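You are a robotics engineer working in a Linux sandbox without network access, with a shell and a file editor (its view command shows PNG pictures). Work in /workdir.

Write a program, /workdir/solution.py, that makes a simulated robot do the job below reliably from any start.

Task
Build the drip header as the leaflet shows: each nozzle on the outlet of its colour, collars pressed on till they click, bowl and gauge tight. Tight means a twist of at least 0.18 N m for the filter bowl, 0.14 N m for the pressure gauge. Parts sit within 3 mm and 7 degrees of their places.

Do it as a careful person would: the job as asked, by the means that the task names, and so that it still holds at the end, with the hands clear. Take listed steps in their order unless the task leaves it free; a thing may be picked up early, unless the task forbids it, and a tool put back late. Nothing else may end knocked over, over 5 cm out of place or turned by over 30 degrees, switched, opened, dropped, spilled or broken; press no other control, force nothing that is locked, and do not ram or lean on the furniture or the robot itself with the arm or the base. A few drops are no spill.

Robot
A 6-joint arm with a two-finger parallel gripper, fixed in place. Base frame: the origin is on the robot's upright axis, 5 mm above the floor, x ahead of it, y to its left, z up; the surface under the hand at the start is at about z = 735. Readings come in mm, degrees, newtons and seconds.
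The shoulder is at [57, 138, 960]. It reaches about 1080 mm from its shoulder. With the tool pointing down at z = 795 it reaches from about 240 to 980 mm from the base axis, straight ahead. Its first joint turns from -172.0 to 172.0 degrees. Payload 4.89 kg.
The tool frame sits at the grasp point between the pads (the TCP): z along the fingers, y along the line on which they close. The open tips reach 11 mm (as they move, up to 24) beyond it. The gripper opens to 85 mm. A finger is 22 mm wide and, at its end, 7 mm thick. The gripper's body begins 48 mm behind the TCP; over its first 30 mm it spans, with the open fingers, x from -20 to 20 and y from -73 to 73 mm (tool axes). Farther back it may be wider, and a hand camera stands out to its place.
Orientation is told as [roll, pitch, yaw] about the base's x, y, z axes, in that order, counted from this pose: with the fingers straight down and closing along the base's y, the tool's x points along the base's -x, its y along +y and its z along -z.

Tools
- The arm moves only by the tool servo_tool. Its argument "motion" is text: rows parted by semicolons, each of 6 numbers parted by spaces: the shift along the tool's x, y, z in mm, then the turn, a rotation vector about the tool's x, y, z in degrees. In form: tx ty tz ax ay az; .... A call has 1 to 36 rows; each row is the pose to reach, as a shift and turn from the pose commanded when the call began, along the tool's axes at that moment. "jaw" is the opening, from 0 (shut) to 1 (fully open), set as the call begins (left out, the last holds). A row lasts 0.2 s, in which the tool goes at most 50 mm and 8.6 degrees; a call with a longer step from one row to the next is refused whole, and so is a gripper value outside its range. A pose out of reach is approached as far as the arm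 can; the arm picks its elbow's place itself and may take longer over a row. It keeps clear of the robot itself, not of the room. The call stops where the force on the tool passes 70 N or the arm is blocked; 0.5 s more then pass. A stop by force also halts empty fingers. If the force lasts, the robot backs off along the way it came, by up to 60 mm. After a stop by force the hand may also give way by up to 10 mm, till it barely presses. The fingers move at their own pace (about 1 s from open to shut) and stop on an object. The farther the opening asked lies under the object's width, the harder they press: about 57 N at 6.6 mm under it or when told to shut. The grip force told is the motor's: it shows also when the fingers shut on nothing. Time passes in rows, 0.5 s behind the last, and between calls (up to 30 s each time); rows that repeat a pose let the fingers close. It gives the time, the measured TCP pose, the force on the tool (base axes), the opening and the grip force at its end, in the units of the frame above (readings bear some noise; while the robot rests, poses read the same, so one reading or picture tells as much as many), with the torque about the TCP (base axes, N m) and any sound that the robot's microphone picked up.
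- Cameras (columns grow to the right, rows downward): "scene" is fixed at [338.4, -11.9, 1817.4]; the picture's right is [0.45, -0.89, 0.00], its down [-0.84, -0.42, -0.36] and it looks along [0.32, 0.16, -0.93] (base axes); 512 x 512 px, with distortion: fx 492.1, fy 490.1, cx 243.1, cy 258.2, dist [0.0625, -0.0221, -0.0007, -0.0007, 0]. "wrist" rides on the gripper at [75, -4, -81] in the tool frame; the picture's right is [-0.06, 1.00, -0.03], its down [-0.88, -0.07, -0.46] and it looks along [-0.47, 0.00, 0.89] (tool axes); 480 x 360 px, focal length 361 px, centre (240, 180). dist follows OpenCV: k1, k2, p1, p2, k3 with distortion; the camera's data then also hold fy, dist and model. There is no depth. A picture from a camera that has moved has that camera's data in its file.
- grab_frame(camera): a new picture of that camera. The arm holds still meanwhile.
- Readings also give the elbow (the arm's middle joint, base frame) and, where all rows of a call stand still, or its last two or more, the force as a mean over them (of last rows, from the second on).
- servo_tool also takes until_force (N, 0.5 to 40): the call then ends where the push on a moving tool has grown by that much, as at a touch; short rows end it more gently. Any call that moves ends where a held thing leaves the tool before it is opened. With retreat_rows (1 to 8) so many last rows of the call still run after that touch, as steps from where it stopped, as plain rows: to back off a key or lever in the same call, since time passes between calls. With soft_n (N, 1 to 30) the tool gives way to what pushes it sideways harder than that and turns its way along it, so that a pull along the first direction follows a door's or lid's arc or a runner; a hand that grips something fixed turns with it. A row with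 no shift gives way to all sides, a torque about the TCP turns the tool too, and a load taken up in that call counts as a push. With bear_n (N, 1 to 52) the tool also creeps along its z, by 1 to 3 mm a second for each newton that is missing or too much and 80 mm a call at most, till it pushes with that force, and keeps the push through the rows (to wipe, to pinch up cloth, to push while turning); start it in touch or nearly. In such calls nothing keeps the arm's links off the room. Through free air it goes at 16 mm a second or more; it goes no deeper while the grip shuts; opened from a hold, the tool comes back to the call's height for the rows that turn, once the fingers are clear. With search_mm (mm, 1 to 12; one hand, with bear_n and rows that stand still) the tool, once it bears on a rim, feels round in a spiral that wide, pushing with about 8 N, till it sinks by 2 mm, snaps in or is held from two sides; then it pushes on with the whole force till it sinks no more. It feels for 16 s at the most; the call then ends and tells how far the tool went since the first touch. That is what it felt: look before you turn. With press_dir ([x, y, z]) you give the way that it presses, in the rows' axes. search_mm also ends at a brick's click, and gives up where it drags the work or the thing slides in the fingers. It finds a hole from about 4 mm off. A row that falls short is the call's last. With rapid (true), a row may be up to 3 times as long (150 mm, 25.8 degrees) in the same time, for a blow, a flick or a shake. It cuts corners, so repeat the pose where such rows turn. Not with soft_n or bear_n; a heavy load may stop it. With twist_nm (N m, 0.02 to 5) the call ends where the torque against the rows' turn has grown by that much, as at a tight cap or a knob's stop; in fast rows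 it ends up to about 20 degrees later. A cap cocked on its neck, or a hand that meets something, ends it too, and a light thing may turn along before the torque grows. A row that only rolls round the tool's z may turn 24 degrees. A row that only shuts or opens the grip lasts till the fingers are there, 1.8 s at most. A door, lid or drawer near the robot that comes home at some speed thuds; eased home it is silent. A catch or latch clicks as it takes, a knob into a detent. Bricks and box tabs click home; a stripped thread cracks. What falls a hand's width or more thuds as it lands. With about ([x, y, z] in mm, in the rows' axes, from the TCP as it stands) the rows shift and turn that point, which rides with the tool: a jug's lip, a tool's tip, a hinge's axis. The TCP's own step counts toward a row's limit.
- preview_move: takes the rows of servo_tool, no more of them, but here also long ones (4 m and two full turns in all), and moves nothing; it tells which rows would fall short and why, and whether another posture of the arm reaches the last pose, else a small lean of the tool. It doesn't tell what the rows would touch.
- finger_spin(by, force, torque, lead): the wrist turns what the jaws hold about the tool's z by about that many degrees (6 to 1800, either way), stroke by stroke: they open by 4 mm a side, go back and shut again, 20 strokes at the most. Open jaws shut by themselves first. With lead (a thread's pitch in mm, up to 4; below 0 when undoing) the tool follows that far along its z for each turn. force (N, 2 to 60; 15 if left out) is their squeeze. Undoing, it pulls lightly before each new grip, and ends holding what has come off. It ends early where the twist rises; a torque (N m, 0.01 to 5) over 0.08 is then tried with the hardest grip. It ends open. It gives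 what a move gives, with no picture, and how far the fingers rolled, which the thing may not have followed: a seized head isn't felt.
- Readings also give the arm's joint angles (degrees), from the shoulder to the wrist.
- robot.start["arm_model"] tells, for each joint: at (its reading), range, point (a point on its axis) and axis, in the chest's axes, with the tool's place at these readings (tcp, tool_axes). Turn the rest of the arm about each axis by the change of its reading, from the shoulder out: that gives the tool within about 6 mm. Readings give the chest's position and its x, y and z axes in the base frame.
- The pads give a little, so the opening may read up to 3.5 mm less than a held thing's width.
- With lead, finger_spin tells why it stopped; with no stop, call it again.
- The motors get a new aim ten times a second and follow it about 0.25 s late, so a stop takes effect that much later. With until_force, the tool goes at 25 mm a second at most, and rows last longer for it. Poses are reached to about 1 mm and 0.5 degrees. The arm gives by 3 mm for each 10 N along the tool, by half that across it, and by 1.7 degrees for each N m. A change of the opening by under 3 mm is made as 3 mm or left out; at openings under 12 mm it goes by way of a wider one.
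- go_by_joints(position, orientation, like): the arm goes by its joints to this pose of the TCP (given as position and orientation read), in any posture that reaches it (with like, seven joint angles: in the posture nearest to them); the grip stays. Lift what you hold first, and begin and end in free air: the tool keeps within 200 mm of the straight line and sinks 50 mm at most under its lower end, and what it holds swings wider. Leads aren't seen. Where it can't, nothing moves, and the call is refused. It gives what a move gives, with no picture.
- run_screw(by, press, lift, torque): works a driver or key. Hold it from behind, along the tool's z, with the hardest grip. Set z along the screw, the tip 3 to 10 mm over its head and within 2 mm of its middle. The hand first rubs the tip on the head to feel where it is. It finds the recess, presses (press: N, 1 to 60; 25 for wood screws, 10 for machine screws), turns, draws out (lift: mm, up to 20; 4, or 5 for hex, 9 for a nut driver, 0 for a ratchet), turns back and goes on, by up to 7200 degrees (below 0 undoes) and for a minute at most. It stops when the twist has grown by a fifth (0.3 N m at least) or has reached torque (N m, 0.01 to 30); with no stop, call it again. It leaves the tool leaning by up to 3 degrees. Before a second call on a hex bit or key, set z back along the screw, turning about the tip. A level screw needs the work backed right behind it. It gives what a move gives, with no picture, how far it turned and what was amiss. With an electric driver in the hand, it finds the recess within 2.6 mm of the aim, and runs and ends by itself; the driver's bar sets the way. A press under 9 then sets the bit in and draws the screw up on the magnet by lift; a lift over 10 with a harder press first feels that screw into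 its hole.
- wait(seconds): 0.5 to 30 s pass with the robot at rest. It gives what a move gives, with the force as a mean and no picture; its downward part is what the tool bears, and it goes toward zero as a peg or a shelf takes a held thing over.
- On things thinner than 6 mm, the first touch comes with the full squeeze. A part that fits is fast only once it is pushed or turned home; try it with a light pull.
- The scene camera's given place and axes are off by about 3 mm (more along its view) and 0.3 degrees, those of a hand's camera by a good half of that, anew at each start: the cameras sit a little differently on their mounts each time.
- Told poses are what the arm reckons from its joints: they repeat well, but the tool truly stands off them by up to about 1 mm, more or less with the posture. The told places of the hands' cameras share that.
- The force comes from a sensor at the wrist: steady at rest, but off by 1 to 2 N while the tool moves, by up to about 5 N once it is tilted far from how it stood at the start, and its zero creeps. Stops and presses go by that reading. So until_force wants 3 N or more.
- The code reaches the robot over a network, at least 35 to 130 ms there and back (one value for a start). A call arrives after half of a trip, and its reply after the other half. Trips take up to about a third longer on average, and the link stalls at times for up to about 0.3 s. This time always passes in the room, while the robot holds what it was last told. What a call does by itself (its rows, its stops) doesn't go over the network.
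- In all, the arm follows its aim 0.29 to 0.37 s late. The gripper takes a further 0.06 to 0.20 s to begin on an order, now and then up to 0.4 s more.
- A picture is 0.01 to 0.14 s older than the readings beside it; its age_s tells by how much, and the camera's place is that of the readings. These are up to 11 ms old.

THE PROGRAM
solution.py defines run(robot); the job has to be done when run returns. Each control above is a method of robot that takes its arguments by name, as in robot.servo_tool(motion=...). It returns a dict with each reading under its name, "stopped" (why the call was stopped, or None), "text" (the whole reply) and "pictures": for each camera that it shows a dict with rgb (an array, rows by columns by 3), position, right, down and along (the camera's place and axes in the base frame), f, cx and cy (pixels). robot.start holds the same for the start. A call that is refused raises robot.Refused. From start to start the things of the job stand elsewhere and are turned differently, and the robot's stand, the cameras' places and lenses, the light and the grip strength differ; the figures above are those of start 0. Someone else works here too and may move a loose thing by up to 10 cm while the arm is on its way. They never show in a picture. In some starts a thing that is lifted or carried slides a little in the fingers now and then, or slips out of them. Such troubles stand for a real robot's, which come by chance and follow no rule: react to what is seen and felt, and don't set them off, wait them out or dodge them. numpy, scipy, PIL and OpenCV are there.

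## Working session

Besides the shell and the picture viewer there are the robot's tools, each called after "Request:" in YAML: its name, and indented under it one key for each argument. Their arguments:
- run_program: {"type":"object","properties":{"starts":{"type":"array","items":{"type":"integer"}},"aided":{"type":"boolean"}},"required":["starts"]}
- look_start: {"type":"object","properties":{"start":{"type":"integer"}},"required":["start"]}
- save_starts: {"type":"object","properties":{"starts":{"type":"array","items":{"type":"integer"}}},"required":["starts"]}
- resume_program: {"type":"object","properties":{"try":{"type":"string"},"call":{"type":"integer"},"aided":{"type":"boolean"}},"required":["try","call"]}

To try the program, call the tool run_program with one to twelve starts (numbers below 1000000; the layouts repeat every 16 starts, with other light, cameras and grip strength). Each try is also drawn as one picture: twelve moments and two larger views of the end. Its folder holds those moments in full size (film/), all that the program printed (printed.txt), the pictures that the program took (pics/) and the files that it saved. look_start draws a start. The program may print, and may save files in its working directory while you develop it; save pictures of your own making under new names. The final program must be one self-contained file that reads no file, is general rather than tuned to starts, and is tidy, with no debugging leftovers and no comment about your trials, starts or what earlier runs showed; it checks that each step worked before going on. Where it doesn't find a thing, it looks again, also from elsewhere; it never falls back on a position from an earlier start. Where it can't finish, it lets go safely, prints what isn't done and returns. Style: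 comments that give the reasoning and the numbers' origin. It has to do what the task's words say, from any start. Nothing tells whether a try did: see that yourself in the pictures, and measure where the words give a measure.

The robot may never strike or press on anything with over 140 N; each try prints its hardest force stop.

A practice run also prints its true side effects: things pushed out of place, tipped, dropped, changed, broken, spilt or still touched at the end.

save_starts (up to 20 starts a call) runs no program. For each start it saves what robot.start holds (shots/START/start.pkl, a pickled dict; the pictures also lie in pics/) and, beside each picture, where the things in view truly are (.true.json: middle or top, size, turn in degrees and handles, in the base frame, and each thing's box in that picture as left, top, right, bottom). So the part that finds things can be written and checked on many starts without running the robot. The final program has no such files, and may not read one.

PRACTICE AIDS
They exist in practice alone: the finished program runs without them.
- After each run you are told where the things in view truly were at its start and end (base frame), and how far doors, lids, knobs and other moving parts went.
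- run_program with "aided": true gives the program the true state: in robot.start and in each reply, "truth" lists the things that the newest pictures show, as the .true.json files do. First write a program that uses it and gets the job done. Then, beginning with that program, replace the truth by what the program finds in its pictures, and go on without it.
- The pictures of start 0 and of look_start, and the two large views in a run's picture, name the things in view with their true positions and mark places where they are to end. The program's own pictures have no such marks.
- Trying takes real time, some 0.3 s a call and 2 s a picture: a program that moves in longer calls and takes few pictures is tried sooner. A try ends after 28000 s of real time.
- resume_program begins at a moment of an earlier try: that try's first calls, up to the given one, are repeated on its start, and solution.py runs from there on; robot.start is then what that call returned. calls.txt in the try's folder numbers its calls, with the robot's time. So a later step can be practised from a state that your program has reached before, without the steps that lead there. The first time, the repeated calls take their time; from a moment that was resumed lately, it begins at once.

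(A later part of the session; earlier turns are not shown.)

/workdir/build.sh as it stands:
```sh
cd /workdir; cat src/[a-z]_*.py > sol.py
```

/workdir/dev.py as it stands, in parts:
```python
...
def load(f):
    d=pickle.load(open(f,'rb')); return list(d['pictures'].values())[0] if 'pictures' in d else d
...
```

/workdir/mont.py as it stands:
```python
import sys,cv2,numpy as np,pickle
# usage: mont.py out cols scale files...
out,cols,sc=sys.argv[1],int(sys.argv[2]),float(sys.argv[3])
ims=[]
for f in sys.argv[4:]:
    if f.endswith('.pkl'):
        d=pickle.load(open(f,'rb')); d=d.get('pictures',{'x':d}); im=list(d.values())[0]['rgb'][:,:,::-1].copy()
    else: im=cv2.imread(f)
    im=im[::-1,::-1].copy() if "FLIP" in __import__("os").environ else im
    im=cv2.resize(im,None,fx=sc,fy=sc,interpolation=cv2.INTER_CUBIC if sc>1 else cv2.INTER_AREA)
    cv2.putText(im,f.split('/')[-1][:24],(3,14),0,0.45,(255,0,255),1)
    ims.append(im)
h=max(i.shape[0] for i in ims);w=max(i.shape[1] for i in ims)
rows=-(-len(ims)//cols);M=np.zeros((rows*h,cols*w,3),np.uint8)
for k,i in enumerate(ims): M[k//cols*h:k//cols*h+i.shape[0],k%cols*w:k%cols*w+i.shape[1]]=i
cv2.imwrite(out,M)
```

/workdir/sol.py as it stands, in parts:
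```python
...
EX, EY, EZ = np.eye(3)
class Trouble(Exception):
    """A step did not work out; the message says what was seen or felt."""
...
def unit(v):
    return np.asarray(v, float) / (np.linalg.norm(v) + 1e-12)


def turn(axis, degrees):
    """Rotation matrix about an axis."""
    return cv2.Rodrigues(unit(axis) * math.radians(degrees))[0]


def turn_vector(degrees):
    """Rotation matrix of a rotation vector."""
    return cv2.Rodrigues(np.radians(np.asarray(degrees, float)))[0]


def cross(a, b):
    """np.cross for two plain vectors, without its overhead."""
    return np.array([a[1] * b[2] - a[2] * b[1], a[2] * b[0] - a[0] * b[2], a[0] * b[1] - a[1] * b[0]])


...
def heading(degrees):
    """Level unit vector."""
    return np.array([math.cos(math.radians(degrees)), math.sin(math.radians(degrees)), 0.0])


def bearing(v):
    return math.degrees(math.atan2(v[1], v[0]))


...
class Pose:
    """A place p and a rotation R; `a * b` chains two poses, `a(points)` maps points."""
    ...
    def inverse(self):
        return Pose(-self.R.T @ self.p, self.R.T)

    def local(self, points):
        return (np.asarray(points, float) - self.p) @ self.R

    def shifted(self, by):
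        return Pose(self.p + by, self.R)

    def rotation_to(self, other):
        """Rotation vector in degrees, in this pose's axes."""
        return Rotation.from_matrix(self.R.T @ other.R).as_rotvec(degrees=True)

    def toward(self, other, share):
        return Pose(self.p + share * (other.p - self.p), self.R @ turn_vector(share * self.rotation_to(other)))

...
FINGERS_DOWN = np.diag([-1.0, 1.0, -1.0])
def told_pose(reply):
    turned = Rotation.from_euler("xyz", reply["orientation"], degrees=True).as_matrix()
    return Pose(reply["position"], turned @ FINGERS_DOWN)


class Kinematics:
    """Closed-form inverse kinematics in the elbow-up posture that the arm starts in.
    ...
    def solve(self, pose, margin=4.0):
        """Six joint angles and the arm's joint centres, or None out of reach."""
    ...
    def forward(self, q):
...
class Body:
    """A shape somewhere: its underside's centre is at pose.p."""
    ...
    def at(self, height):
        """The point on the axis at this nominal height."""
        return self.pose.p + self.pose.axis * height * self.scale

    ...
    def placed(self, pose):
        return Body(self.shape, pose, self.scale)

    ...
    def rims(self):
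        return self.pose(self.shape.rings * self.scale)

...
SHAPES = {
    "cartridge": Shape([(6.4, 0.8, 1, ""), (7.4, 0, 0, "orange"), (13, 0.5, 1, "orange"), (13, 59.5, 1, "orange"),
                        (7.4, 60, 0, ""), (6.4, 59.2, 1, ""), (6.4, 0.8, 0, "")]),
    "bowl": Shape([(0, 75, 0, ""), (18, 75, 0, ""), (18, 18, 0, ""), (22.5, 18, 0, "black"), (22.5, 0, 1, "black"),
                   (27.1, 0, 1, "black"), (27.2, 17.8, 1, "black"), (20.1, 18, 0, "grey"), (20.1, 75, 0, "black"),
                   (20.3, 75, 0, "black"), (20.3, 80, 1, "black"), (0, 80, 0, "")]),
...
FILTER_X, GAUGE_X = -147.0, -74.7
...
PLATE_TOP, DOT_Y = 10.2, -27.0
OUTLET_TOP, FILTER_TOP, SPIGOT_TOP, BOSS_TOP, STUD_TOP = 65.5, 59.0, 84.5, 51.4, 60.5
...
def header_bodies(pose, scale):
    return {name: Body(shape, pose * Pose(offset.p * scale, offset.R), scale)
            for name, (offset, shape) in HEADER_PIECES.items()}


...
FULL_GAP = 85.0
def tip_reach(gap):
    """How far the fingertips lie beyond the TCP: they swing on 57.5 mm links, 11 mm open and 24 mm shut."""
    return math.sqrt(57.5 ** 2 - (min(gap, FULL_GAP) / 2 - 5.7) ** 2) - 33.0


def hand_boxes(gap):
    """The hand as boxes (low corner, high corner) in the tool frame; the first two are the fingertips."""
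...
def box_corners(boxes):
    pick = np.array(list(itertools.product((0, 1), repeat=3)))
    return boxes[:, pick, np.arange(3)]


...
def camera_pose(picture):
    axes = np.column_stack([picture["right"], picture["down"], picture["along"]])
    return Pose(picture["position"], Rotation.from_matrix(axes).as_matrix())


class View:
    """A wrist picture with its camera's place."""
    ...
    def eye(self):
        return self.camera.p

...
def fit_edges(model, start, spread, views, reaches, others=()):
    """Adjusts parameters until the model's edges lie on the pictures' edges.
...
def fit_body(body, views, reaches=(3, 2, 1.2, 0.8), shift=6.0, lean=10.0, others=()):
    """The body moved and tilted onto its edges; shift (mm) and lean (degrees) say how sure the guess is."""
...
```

View /workdir/v/a.png

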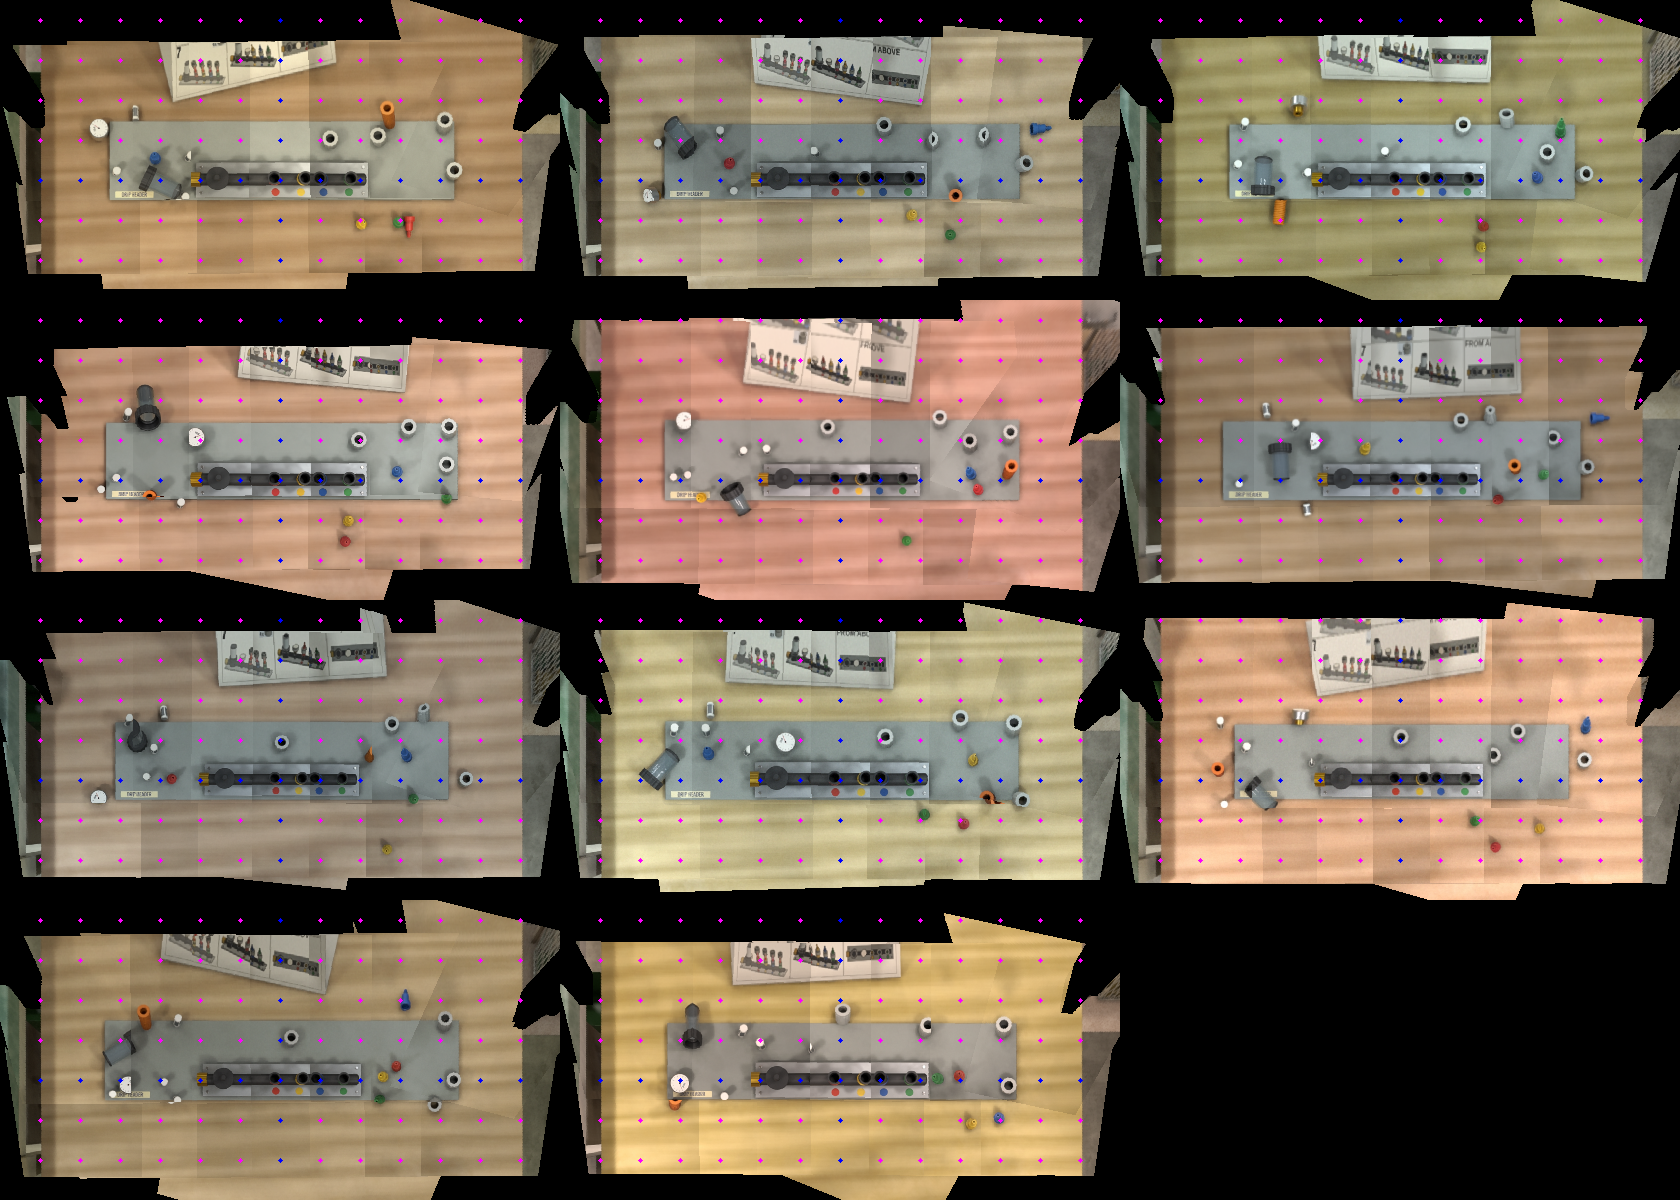

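```bash
cd /workdir
cat > src/e_world.py <<'E'


# --------------------------------------------------------------------------
# What the arm has to keep clear of
# --------------------------------------------------------------------------

BOARD_THICKNESS = 8.5
TABLE_HALF_LENGTH = 600.0  # from the header's middle; a taller bench with jars stands beyond the inlet end
LEAFLET_WIDTH, LEAFLET_HEIGHT, LEAFLET_LEAN = 420.0, 297.0, 27.0  # an A3 sheet on a stand


def lattice(*ranges, step):
    axes = [np.linspace(low, high, int(math.ceil((high - low) / step)) + 1) for low, high in ranges]
    return np.stack(np.meshgrid(*axes), -1).reshape(-1, len(axes))


def box_distances(boxes, points):
    """Signed distance of each point (columns) from each box (rows)."""
    outside = np.maximum(boxes[:, None, 0] - points, points - boxes[:, None, 1])
    return np.linalg.norm(np.maximum(outside, 0), axis=2) + np.minimum(outside.max(2), 0)


class World:
    """The table top, the board, the header, the leaflet and the parts."""

    def __init__(self, header, scale):
        self.header, self.scale = header, scale
        self.pieces = header_bodies(header, scale)
        self.board = None     # (least x, least y), (greatest x, greatest y) in the header's frame
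        self.leaflet = None   # pose of the middle of the sheet's lower edge, x along that edge
        self.loose = []       # parts lying about
        self.fitted = {}      # parts on the header, by (kind, place)

    @property
    def board_z(self):
        return self.header.p[2]

    @property
    def table_z(self):
        return self.board_z - BOARD_THICKNESS

    def over_board(self, points):
        """How far points lie inside the board's rim, seen from above."""
        flat = self.header.local(points)[..., :2]
        return np.minimum(flat - self.board[0], self.board[1] - flat).min(-1)

    def floor(self, points):
        return np.where(self.over_board(points) > 0, self.board_z, self.table_z)

    def fixed_clouds(self):
        s, (low, high) = self.scale, self.board
        rim = [lattice((x0, x1), (y0, y1), (0, 0), step=4) for x0, y0, x1, y1 in (
            (low[0], low[1], high[0], low[1]), (low[0], high[1], high[0], high[1]),
            (low[0], low[1], low[0], high[1]), (high[0], low[1], high[0], high[1]))]
        plate = lattice((-196, 206), (-41, 41), (PLATE_TOP, PLATE_TOP), step=5) * s
        inlet = lattice((-207, -183), (-17, 17), (12, 44), step=5) * s
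        foot = lattice((FILTER_X - 22, FILTER_X + 22), (-22, 22), (10, 40), step=7) * s
        clouds = [self.header(points) for points in (*rim, plate, inlet, foot)]
        clouds += [body.points() for body in self.pieces.values()]
        bench = lattice((-TABLE_HALF_LENGTH - 5,) * 2, (-400, 500), (0, 100), step=12)
        jars = lattice((-TABLE_HALF_LENGTH - 35,) * 2, (-400, 500), (100, 380), step=15)
        clouds += [self.header(bench), self.header(jars)]
        sheet = lattice((-LEAFLET_WIDTH / 2 - 8, LEAFLET_WIDTH / 2 + 8), (0, LEAFLET_HEIGHT + 8), (8, 8), step=12)
        stand = lattice((-LEAFLET_WIDTH / 2 - 8, LEAFLET_WIDTH / 2 + 8), (0, 200), (10, 10), step=12)
        clouds += [self.leaflet(sheet @ turn(EX, 90 - LEAFLET_LEAN).T), self.leaflet(stand)]
        return clouds


class Obstacles:
    """Surface points of everything but the named bodies, bundled so that far bundles can be skipped."""

    def __init__(self, world, kinematics, without=()):
        self.world, self.kinematics = world, kinematics
        bodies = [b for b in (*world.loose, *world.fitted.values()) if not any(b is w for w in without)]
        points = np.vstack(world.fixed_clouds() + [np.vstack([b.points(), b.rims()]) for b in bodies])
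        cells = np.floor(points / 36).astype(np.int64) @ [1, 1000, 1000000]
        order = np.argsort(cells)
        self.bundles = np.split(points[order], np.flatnonzero(np.diff(cells[order])) + 1)
        self.centres = np.array([(b.min(0) + b.max(0)) / 2 for b in self.bundles])
        self.radii = np.array([np.linalg.norm(b - c, axis=1).max() for b, c in zip(self.bundles, self.centres)])

    def hand_clearance(self, pose, boxes, enough):
        """Least distance of the boxes from the room; counted only up to `enough`."""
        corners = pose(box_corners(boxes).reshape(-1, 3))
        least = min(enough, (corners[:, 2] - self.world.floor(corners)).min())
        near = np.flatnonzero(np.linalg.norm(self.centres - pose(-70 * EZ), axis=1) < 230)
        rough = box_distances(boxes, pose.local(self.centres[near])) - self.radii[near]
        close = rough < least
        if least > -3 and close.any():
            points = np.vstack([self.bundles[i] for i in near[close.any(0)]])
            least = min(least, box_distances(boxes[close.any(1)], pose.local(points)).min())
        return least

    def arm_clearance(self, pose, joints):
        """Least distance of forearm and wrist from the room; their housings fit in 60 mm round the joints."""
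        elbow, first, second, centre = joints
        spine = np.array([elbow + share * (first - elbow) for share in (0.5, 0.7, 0.85, 1)] +
                         [(first + second) / 2, second, (second + centre) / 2, centre])
        apart = np.linalg.norm(spine[:, None] - self.centres, axis=2) - self.radii
        return min(apart.min(), spine[:, 2].min() - self.world.board_z) - 60

    def clearance(self, pose, boxes, enough=15.0):
        """Least distance of the robot from the room, or -inf out of reach."""
        solved = self.kinematics.solve(pose)
        if solved is None:
            return -math.inf
        return self.hand_clearance(pose, boxes, min(enough, self.arm_clearance(pose, solved[1])))
E
cat > src/f_arm.py <<'E'


# --------------------------------------------------------------------------
# Moving the arm
# --------------------------------------------------------------------------

ROW_MM, ROW_DEGREES = 45.0, 8.0  # a little under what servo_tool allows in one row


class Arm:
    """The robot's controls, in terms of poses."""

    def __init__(self, robot):
        self.robot, self.kinematics = robot, Kinematics(robot.start)
        self._note(robot.start)
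        self.mount = self.pose.inverse() * camera_pose(robot.start["pictures"]["wrist"])
        self.correction = Pose()  # the camera's true place in its told frame

    def _note(self, reply):
        self.reply, self.pose = reply, told_pose(reply)
        self.force, self.gap = np.array(reply["force"], float), reply["finger_gap"]
        return reply

    @property
    def joints(self):
        return np.delete(self.reply["joint angles"], 2)  # the third reading is a place holder

    def call(self, control, **arguments):
        return self._note(getattr(self.robot, control)(**arguments))

    def rows(self, rows, **options):
        return self.call("servo_tool", motion="; ".join(" ".join(f"{v:.2f}" for v in row) for row in rows), **options)

    def follow(self, poses, **options):
        """One row for each pose; returns why the arm was stopped, or None."""
        for first in range(0, len(poses), 20):  # 20 rows turn less than 180 degrees
            rows = [[*self.pose.local(pose.p), *self.pose.rotation_to(pose)] for pose in poses[first:first + 20]]
            if self.rows(rows, **options)["stopped"]:
                return self.reply["stopped"]
        return None

    def line(self, goal, step=ROW_MM, **options):
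        """Straight to the goal, `step` mm a row."""
        count = math.ceil(max(np.linalg.norm(goal.p - self.pose.p) / step,
                              np.linalg.norm(self.pose.rotation_to(goal)) / ROW_DEGREES, 1))
        return self.follow([self.pose.toward(goal, (i + 1) / count) for i in range(count)] + [goal], **options)

    def settle(self, goal, within=0.15):
        """Takes out the millimetre by which a move misses its goal."""
        for _ in range(3):
            if np.linalg.norm(goal.p - self.pose.p) < within and np.linalg.norm(self.pose.rotation_to(goal)) < 0.25:
                return
            self.line(goal)

    def jaw(self, gap):
        self.rows([np.zeros(6)], jaw=float(np.clip(gap / FULL_GAP, 0, 1)))

    def view(self):
        picture = self.robot.grab_frame(camera="wrist")["pictures"]["wrist"]
        return View(picture, self.mount, self.gap, self.correction)

    def looking_at(self, point, distance, azimuth, slant):
        """Tool pose that has the camera look at a point, toward an azimuth and `slant` degrees off the plumb."""
        along = heading(azimuth) * math.sin(math.radians(slant)) - EZ * math.cos(math.radians(slant))
        right = heading(azimuth + 90)
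        return Pose(point - distance * along, np.column_stack([right, cross(along, right), along])) * self.mount.inverse()

    def _leg(self, start, start_joints, goal):
        """Poses on a straight line, turned the way the joints allow; None if it leaves the arm's reach."""
        solved = self.kinematics.solve(goal)
        if solved is None:
            return None
        change = solved[0] - start_joints

        def pose_at(share):
            return Pose(start.p + share * (goal.p - start.p), self.kinematics.forward(start_joints + share * change).R)

        marks = [pose_at(share) for share in np.linspace(0, 1, 9)]
        turning = 8 * max(np.linalg.norm(a.rotation_to(b)) for a, b in zip(marks, marks[1:]))
        count = math.ceil(max(np.linalg.norm(goal.p - start.p) / ROW_MM, 1.05 * turning / ROW_DEGREES, 1))
        poses = [pose_at((i + 1) / count) for i in range(count)]
        solutions = [self.kinematics.solve(pose, margin=1.5) for pose in poses]
        if any(s is None for s in solutions) or \
                np.abs(np.diff([start_joints] + [s[0] for s in solutions], axis=0)).max() > 45:
            return None
        return poses

    def _raised(self, pose, lift, pull):
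        inward = unit((self.kinematics.foot - pose.p) * [1, 1, 0])
        return pose.shifted(lift * EZ + pull * inward)

    def route(self, goal, obstacles, boxes):
        """Rows to the goal that keep clear of the room: direct if that is safe, else up and over."""
        start = self.pose

        def room(pose):
            solved = self.kinematics.solve(pose, margin=0)
            arm = obstacles.arm_clearance(pose, solved[1]) if solved else 20
            return obstacles.hand_clearance(pose, boxes, min(20, arm))

        wanted = min(20, room(start), room(goal)) - 2 if obstacles else 0
        top = max(start.p[2], goal.p[2])
        for lift, pull in [(None, 0)] + list(itertools.product((0, 50, 110, 190), (0, 70, 160))):
            stops = [goal] if lift is None else [self._raised(start, top + lift - start.p[2], pull),
                                                 self._raised(goal, top + lift - goal.p[2], pull), goal]
            poses, here, joints = [], start, self.joints
            for stop in stops:
                leg = self._leg(here, joints, stop)
                if leg is None:
                    break
                poses += leg + [stop]  # the repeated row keeps the arm from cutting the corner
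                here, joints = stop, self.kinematics.solve(stop)[0]
            else:
                halves = [a.toward(b, 0.5) for a, b in zip([start] + poses, poses)]
                if obstacles is None or all(room(pose) >= wanted for pose in poses + halves):
                    return poses
        return None

    def travel(self, goal, obstacles, boxes=None):
        poses = self.route(goal, obstacles, hand_boxes(self.gap) if boxes is None else boxes)
        if poses is None:
            raise Trouble("no clear way for the arm")
        if self.follow(poses):
            raise Trouble("the arm was stopped on its way: " + str(self.reply["stopped"]))
E
cat > t_mech.py <<'E'
import pickle
def say(a,tag):
    r=a.reply
    extra=[l for l in r['text'].split('\n') if not l.startswith(('time','position','orientation','force:','torque:','finger_gap','gripper_force','joint','elbow','chest'))]
    print(tag,'t',r['time'],'p',W.header.local(a.pose.p).round(2),'F',r['force'],'T',r['torque'],'gap',r['finger_gap'],r['gripper_force'],r['stopped'],extra)
def run(robot):
    global W
    np.set_printoptions(precision=2,suppress=True,linewidth=170)
    a=Arm(robot); truth={}
    for t in robot.start['truth']: truth[t['name'],tuple(t['centre'])]=t
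    H=Pose([667,127,746],turn(EZ,-57))
    H=HH; s=SS; yaw=bearing(H.R[:,0])
    V=[]
    for x,az,el in [(75,90,28),(75,0,28),(20,180,28),(-100,180,28),(-100,90,5),(-60,90,50),(-110,0,28)]:
        a.travel(a.looking_at(H([x,0,40]),280,yaw+az,el),None); V.append(a.view())
    def model(x):
        corr=Pose(x[5:8],turn_vector(x[8:11]))
        return list(header_bodies(Pose(H.p+x[:3],turn(EZ,x[3])@H.R),x[4]).values()),[v.told*corr for v in V]
    x=fit_edges(model,[0,0,0,0,s,0,0,0,0,0,0],[10,10,10,2,.05,2,2,2,.2,.2,.2],V,(4,3,2,1.2,.8,.8)); print(x)
    H=Pose(H.p+x[:3],turn(EZ,x[3])@H.R); s=x[4]; a.correction=Pose(x[5:8],turn_vector(x[8:11]))
    W=World(H,s); W.board=np.array([[-415,-48],[422,145.]]); W.leaflet=H*Pose([58,245,-8],turn(EZ,4))
    def kind(n):
        if 'nozzle' in n: return n.split()[0]+' nozzle'
        k=n.split()[-1]; return k if k in SHAPES else None
    parts={}
    for t in truth.values():
        k=kind(t['name'])
        if k:
            b=Body(SHAPES[k],Pose(np.array(t['centre'])-EZ*SHAPES[k].middle*s),s); W.loose.append(b)
            if not t['tilt']: parts.setdefault(k,[]).append(b)
    def down(az): return turn(EZ,az)@FINGERS_DOWN
    def fetch(k,tipz,width,under,x,seat,place_az):
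        b=parts[k].pop(0); O=Obstacles(W,a.kinematics); vs=[]
        for az in (-40,40):
            a.travel(a.looking_at(b.centre,220,bearing(b.centre)+az,28),O); vs.append(a.view())
        W.loose=[u for u in W.loose if u is not b]; b0=b; b=fit_body(b,vs,lean=.01); print(k,b.centre-b0.centre)
        O=Obstacles(W,a.kinematics); g=width*s; op=2*b.shape.radius*s+10
        p=b.at(tipz)+EZ*tip_reach(g)
        az=max(range(-90,91,15),key=lambda az:O.clearance(Pose(p,down(az)),hand_boxes(op))-abs(az)*.01)
        G=Pose(p,down(az)); print('az',az,O.clearance(G,hand_boxes(op)))
        a.travel(G.shifted(EZ*70),O); a.jaw(op); say(a,'open'); a.line(G.shifted(EZ*5),20); a.settle(G); say(a,'at'); print(a.pose.p-G.p)
        a.jaw(g-under); say(a,'shut'); a.rows([np.zeros(6)]*3); say(a,'still')
        held=a.pose.inverse()*b.pose; held.p[1]=0
        a.line(G.shifted(EZ*130),25); say(a,'lifted')
        T=Pose(H(np.array([x,0,seat])*s),np.eye(3)); R=down(yaw+place_az)
        hov=Pose(T.p+EZ*12-R@held.p,R)
        a.travel(hov.shifted(EZ*70),Obstacles(W,a.kinematics)); a.line(hov,20); a.settle(hov); v=a.view()
        hb=fit_body(b.placed(a.pose*held),[v],shift=1.0,lean=1.5); h2=a.pose.inverse()*hb.pose; print('held',held.p,h2.p,h2.axis)
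        def m2(x): return list(header_bodies(H.shifted(x),s).values()),[v.camera]
        d=fit_edges(m2,np.zeros(3),[1,1,1],[v],(2,1.2,.8),[hb]); print('hdr',d)
        pickle.dump((v,hb,H.shifted(d),s),open(f'hov_{k}.pkl','wb')) if 0 else None
        hov=Pose(T.p+d+EZ*4-R@h2.p,R); a.settle(hov); say(a,'hover')
        return b,h2,hov
    def z(h): return round(float(H.local((a.pose*h).p)[2]/s),2)
    b,h,hov=fetch('cartridge',38,26,3,FILTER_X,SPIGOT_TOP,0)
    a.line(hov.shifted(-EZ*36),5,until_force=5); say(a,'in'); print('bottom z',z(h)); a.view()
    a.rows([np.zeros(6)]*3); say(a,'still'); print('bottom z',z(h))
    a.line(a.pose.shifted(-EZ*3),5); say(a,'+3'); print('bottom z',z(h))
    a.line(a.pose.shifted(EZ*3),5); say(a,'-3'); print('bottom z',z(h))
    a.jaw(45); say(a,'open'); a.line(a.pose.shifted(EZ*90)); a.view(); a.jaw(85)
    b,h,hov=fetch('bowl',55,40.3,4,FILTER_X,FILTER_TOP+60,0)
    a.line(hov.shifted(-EZ*50),8,until_force=5); say(a,'in'); print('bottom z',z(h)); a.view()
    a.line(hov.shifted(-EZ*90),5,until_force=5); say(a,'in'); print('bottom z',z(h)); a.view()
    a.call('finger_spin',by=360,force=20,torque=0.25,lead=2); say(a,'spin'); print('bottom z',z(h)); a.view()
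    a.call('finger_spin',by=720,force=20,torque=0.25,lead=2); say(a,'spin'); print('bottom z',z(h)); a.view()
E
python3 - <<'E'
import pickle
c=pickle.load(open('/workdir/data/cal.pkl','rb'))[10]
import numpy as np
open('/workdir/t_mech.py','a').write(f"HH=Pose({c[0].round().tolist()},turn(EZ,{np.degrees(np.arctan2(c[1][1,0],c[1][0,0])):.0f}));SS=0.96\n")
E
sh build.sh; cat sol.py t_mech.py > solution.py; tail -1 solution.py
```

```text
HH=Pose([647.0, 128.0, 748.0],turn(EZ,-49));SS=0.96
```

Request:
run_program:
  starts: [10]
  aided: true

```text
start 10: the program ran to its end; ended at 189 s after 76 calls; force stops 0; side effects: none; picture: runs/010_start10/film.png
truly, at the start (base frame, mm): filter cartridge middle [835.0, -4.0, 776.0], turned -62.0 degrees; mesh strainer middle [495.0, 412.0, 761.0], turned 123.0 degrees; red drip nozzle middle [470.0, 335.0, 770.0], turned -92.0 degrees; mesh strainer middle [435.0, 382.0, 761.0], turned 44.0 degrees; yellow drip nozzle middle [692.0, -188.0, 761.0], turned 147.0 degrees; mesh strainer middle [581.0, 456.0, 746.0], turned -43.0 degrees; blue drip nozzle middle [898.0, -76.0, 770.0], turned 13.0 degrees; mesh strainer middle [501.0, 508.0, 761.0], turned 169.0 degrees; green drip nozzle middle [831.0, -152.0, 770.0], turned 145.0 degrees; filter bowl middle [483.0, 459.0, 785.0], turned 66.0 degrees; pressure gauge middle [317.0, 440.0, 752.0], turned -161.0 degrees; locking collar middle [714.0, 181.0, 759.0], turned 154.0 degrees; locking collar middle [949.0, -220.0, 750.0], turned 120.0 degrees; locking collar middle [928.0, 0.0, 759.0], turned -171.0 degrees; locking collar middle [1002.0, -38.0, 755.0], turned 93.0 degrees
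truly, at the end (base frame, mm): filter cartridge middle [553.0, 235.0, 834.0], turned -118.0 degrees; mesh strainer middle [495.0, 412.0, 761.0], turned 123.0 degrees; red drip nozzle middle [470.0, 335.0, 770.0], turned -92.0 degrees; mesh strainer middle [435.0, 382.0, 761.0], turned 44.0 degrees; mesh strainer middle [581.0, 456.0, 746.0], turned -43.0 degrees; mesh strainer middle [501.0, 508.0, 761.0], turned 169.0 degrees; filter bowl middle [553.0, 235.0, 832.0], turned -165.0 degrees; pressure gauge middle [317.0, 440.0, 752.0], turned -161.0 degrees; locking collar middle [714.0, 181.0, 759.0], turned 154.0 degrees; drip header pipe middle [631.0, 118.0, 788.0], turned -56.0 degrees; drip header board middle [686.0, 156.0, 743.0], turned -49.0 degrees; drip header leaflet middle [939.0, 314.0, 871.0], turned -45.0 degrees
commanded pose now lies on the row's line, as far along as the tool got"]
bottom z 61.02
still t 60.6 p [-140.62    0.39  118.73] F [-0.2, 0.0, -0.4] T [0.0, -0.05, 0.0] gap 24.7 17.7 None ['mean force: [-0.25, -0.06, -0.17]']
bottom z 61.02
+3 t 61.8 p [-140.62    0.39  118.63] F [-2.0, -0.3, 6.8] T [-0.01, -0.01, 0.0] gap 24.7 17.3 None []
bottom z 60.92
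-3 t 62.9 p [-140.55    0.46  118.73] F [-0.1, -0.1, 0.0] T [0.04, -0.03, 0.0] gap 24.7 17.2 None []
bottom z 61.02
open t 64.3 p [-140.55    0.46  118.73] F [-0.3, -0.1, -0.3] T [0.03, -0.05, 0.0] gap 45.2 0.1 None ['mean force: [-0.28, -0.17, -0.29]']
bowl [-0.49  0.76 -0.94]
az 0 15.0
open t 77.7 p [-358.06   94.9   143.13] F [-0.3, 0.4, -0.9] T [-0.05, -0.04, 0.0] gap 61.9 0.0 None ['mean force: [-0.33, 0.39, -0.86]']
at t 82.9 p [-357.91   94.77   73.53] F [-0.6, 0.1, -0.2] T [-0.01, -0.09, 0.0] gap 61.9 0.0 None []
[-0.11 -0.16  0.  ]
shut t 84.5 p [-357.83   94.71   73.63] F [-0.2, -0.2, -0.4] T [0.02, -0.02, 0.0] gap 38.5 17.1 None ['mean force: [-0.15, 0.02, -0.38]']
still t 85.8 p [-357.83   94.71   73.63] F [0.2, 0.2, -0.2] T [-0.02, 0.03, 0.0] gap 38.5 17.9 None ['mean force: [-0.12, 0.03, -0.37]']
lifted t 88.0 p [-357.92   94.91  203.43] F [-0.2, 0.2, -1.0] T [-0.02, -0.02, 0.0] gap 38.5 18.0 None []
held [-0.37  0.   75.64] [-0.86  0.14 74.51] [ 0.04  0.   -1.  ]
hdr [-0.23  0.47  0.48]
hover t 99.3 p [-141.92   -0.2   193.13] F [-0.2, -0.3, -0.5] T [0.04, -0.03, 0.01] gap 38.5 17.8 None []
in t 102.2 p [-142.87    0.09  142.53] F [-0.2, 0.0, -0.8] T [0.0, -0.01, 0.0] gap 38.5 17.4 None []
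bottom z 71.03
in t 104.1 p [-141.86   -0.12  125.43] F [0.2, -0.8, 0.9] T [0.1, -0.01, 0.01] gap 38.5 17.6 stopped in row 6: the force on the tool changed by as much as was asked; the commanded pose now lies on the row's line, as far along as the tool got ["stopped in row 6: the force on the tool changed by as much as was asked; the commanded pose now lies on the row's line, as far along as the tool got"]
bottom z 53.18
spin t 135.2 p [-141.49   -0.31  123.53] F [0.1, 0.4, -0.2] T [-0.05, 0.03, 0.0] gap 57.2 0.0 None ['mean force: [0.11, 0.09, -0.49]', 'fingers rolled: 360.0', 'strokes: 4']
bottom z 51.19
spin t 188.4 p [-142.97    0.58  121.63] F [-0.1, -0.2, -0.9] T [0.03, 0.0, -0.01] gap 56.4 0.1 the twist at the wrist rose to the torque asked for ['mean force: [-0.08, -0.08, -0.73]', 'fingers rolled: 529.0', 'strokes: 6', 'stopped: the twist at the wrist rose to the torque asked for']
bottom z 49.2
```

```bash
cd /workdir; head -12 runs/010_start10/printed.txt | cut -c1-260; ls runs/010_start10/pics/*wrist.png | tr '\n' ' '; FLIP=1 python3 mont.py v/a.png 4 0.9 $(ls runs/010_start10/pics/*wrist.png | tail -10 | grep -v xxx | sed -n '1,3p;6,10p'); ls src
```

```text
[-0.32 -0.2  -0.23  0.17  0.96 -1.01 -1.59 -2.63 -0.17 -0.03 -0.19]
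cartridge [-0.01  1.41  0.88]
az 0 15.0
open t 34.8 p [221.62  56.09 130.43] F [-0.3, -0.2, 0.3] T [0.03, -0.04, 0.0] gap 35.1 0.0 None ['mean force: [-0.14, -0.23, -0.03]']
at t 40.1 p [222.37  55.43  61.43] F [-0.4, -0.3, -0.6] T [0.03, -0.06, -0.01] gap 35.1 0.1 None []
[-0.19 -0.51  0.55]
shut t 41.6 p [222.37  55.43  61.53] F [-0.3, -0.4, -0.5] T [0.05, -0.05, 0.0] gap 24.7 17.0 None ['mean force: [-0.43, -0.29, -0.46]']
still t 43.0 p [222.37  55.43  61.53] F [-0.4, -0.5, -0.3] T [0.06, -0.04, 0.0] gap 24.7 16.8 None ['mean force: [-0.42, -0.32, -0.46]']
lifted t 45.1 p [221.54  56.3  190.33] F [0.2, -0.2, -0.9] T [0.02, 0.02, -0.01] gap 24.7 17.6 None []
held [-0.19  0.   61.15] [ 0.16  0.05 60.3 ] [ 0.  0. -1.]
hdr [-0.2   0.29  0.46]
hover t 56.8 p [-141.21   -0.29  145.03] F [-0.5, 0.2, -1.0] T [-0.03, -0.07, 0.0] gap 24.7 17.4 None []
runs/010_start10/pics/000_wrist.png runs/010_start10/pics/002_wrist.png runs/010_start10/pics/005_wrist.png runs/010_start10/pics/009_wrist.png runs/010_start10/pics/011_wrist.png runs/010_start10/pics/014_wrist.png runs/010_start10/pics/016_wrist.png runs/010_start10/pics/019_wrist.png runs/010_start10/pics/021_wrist.png runs/010_start10/pics/024_wrist.png runs/010_start10/pics/043_wrist.png runs/010_start10/pics/049_wrist.png runs/010_start10/pics/056_wrist.png runs/010_start10/pics/060_wrist.png runs/010_start10/pics/062_wrist.png runs/010_start10/pics/081_wrist.png runs/010_start10/pics/087_wrist.png runs/010_start10/pics/089_wrist.png runs/010_start10/pics/092_wrist.png runs/010_start10/pics/095_wrist.png a_head.py
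b_shapes.py
c_vision.py
e_world.py
f_arm.py
```

View /workdir/v/a.png

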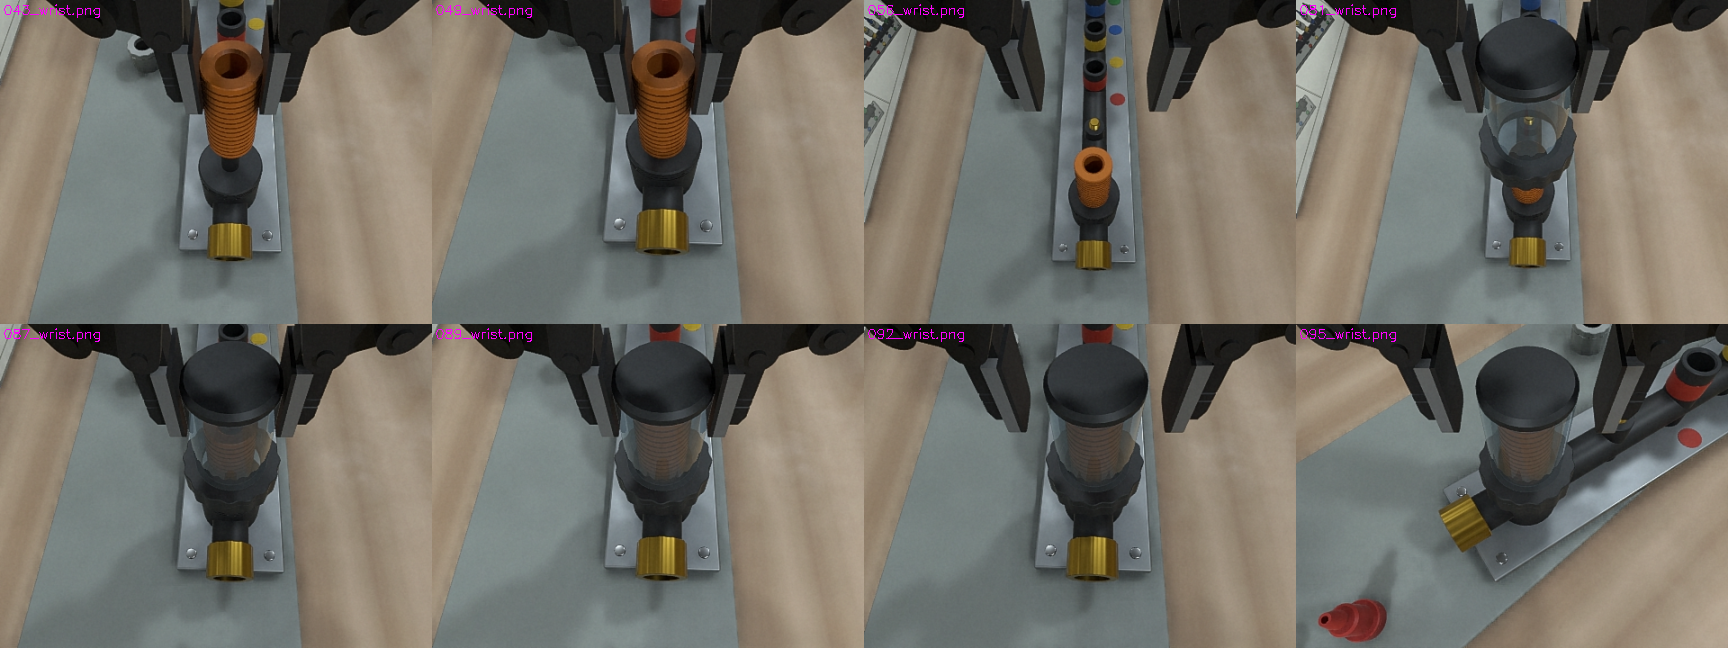

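```bash
cd /workdir && ls && wc -l src/*.py
```

```text
build.sh
data
dev.py
dv.py
e1.py
e2.py
lib0.py
mont.py
pics
ringfit.py
runs
shots
showrec.py
sol.py
solution.py
src
start0
t_collect.py
t_mech.py
tab.py
v
  161 src/a_head.py
  227 src/b_shapes.py
  168 src/c_vision.py
  107 src/e_world.py
  124 src/f_arm.py
  787 total
```

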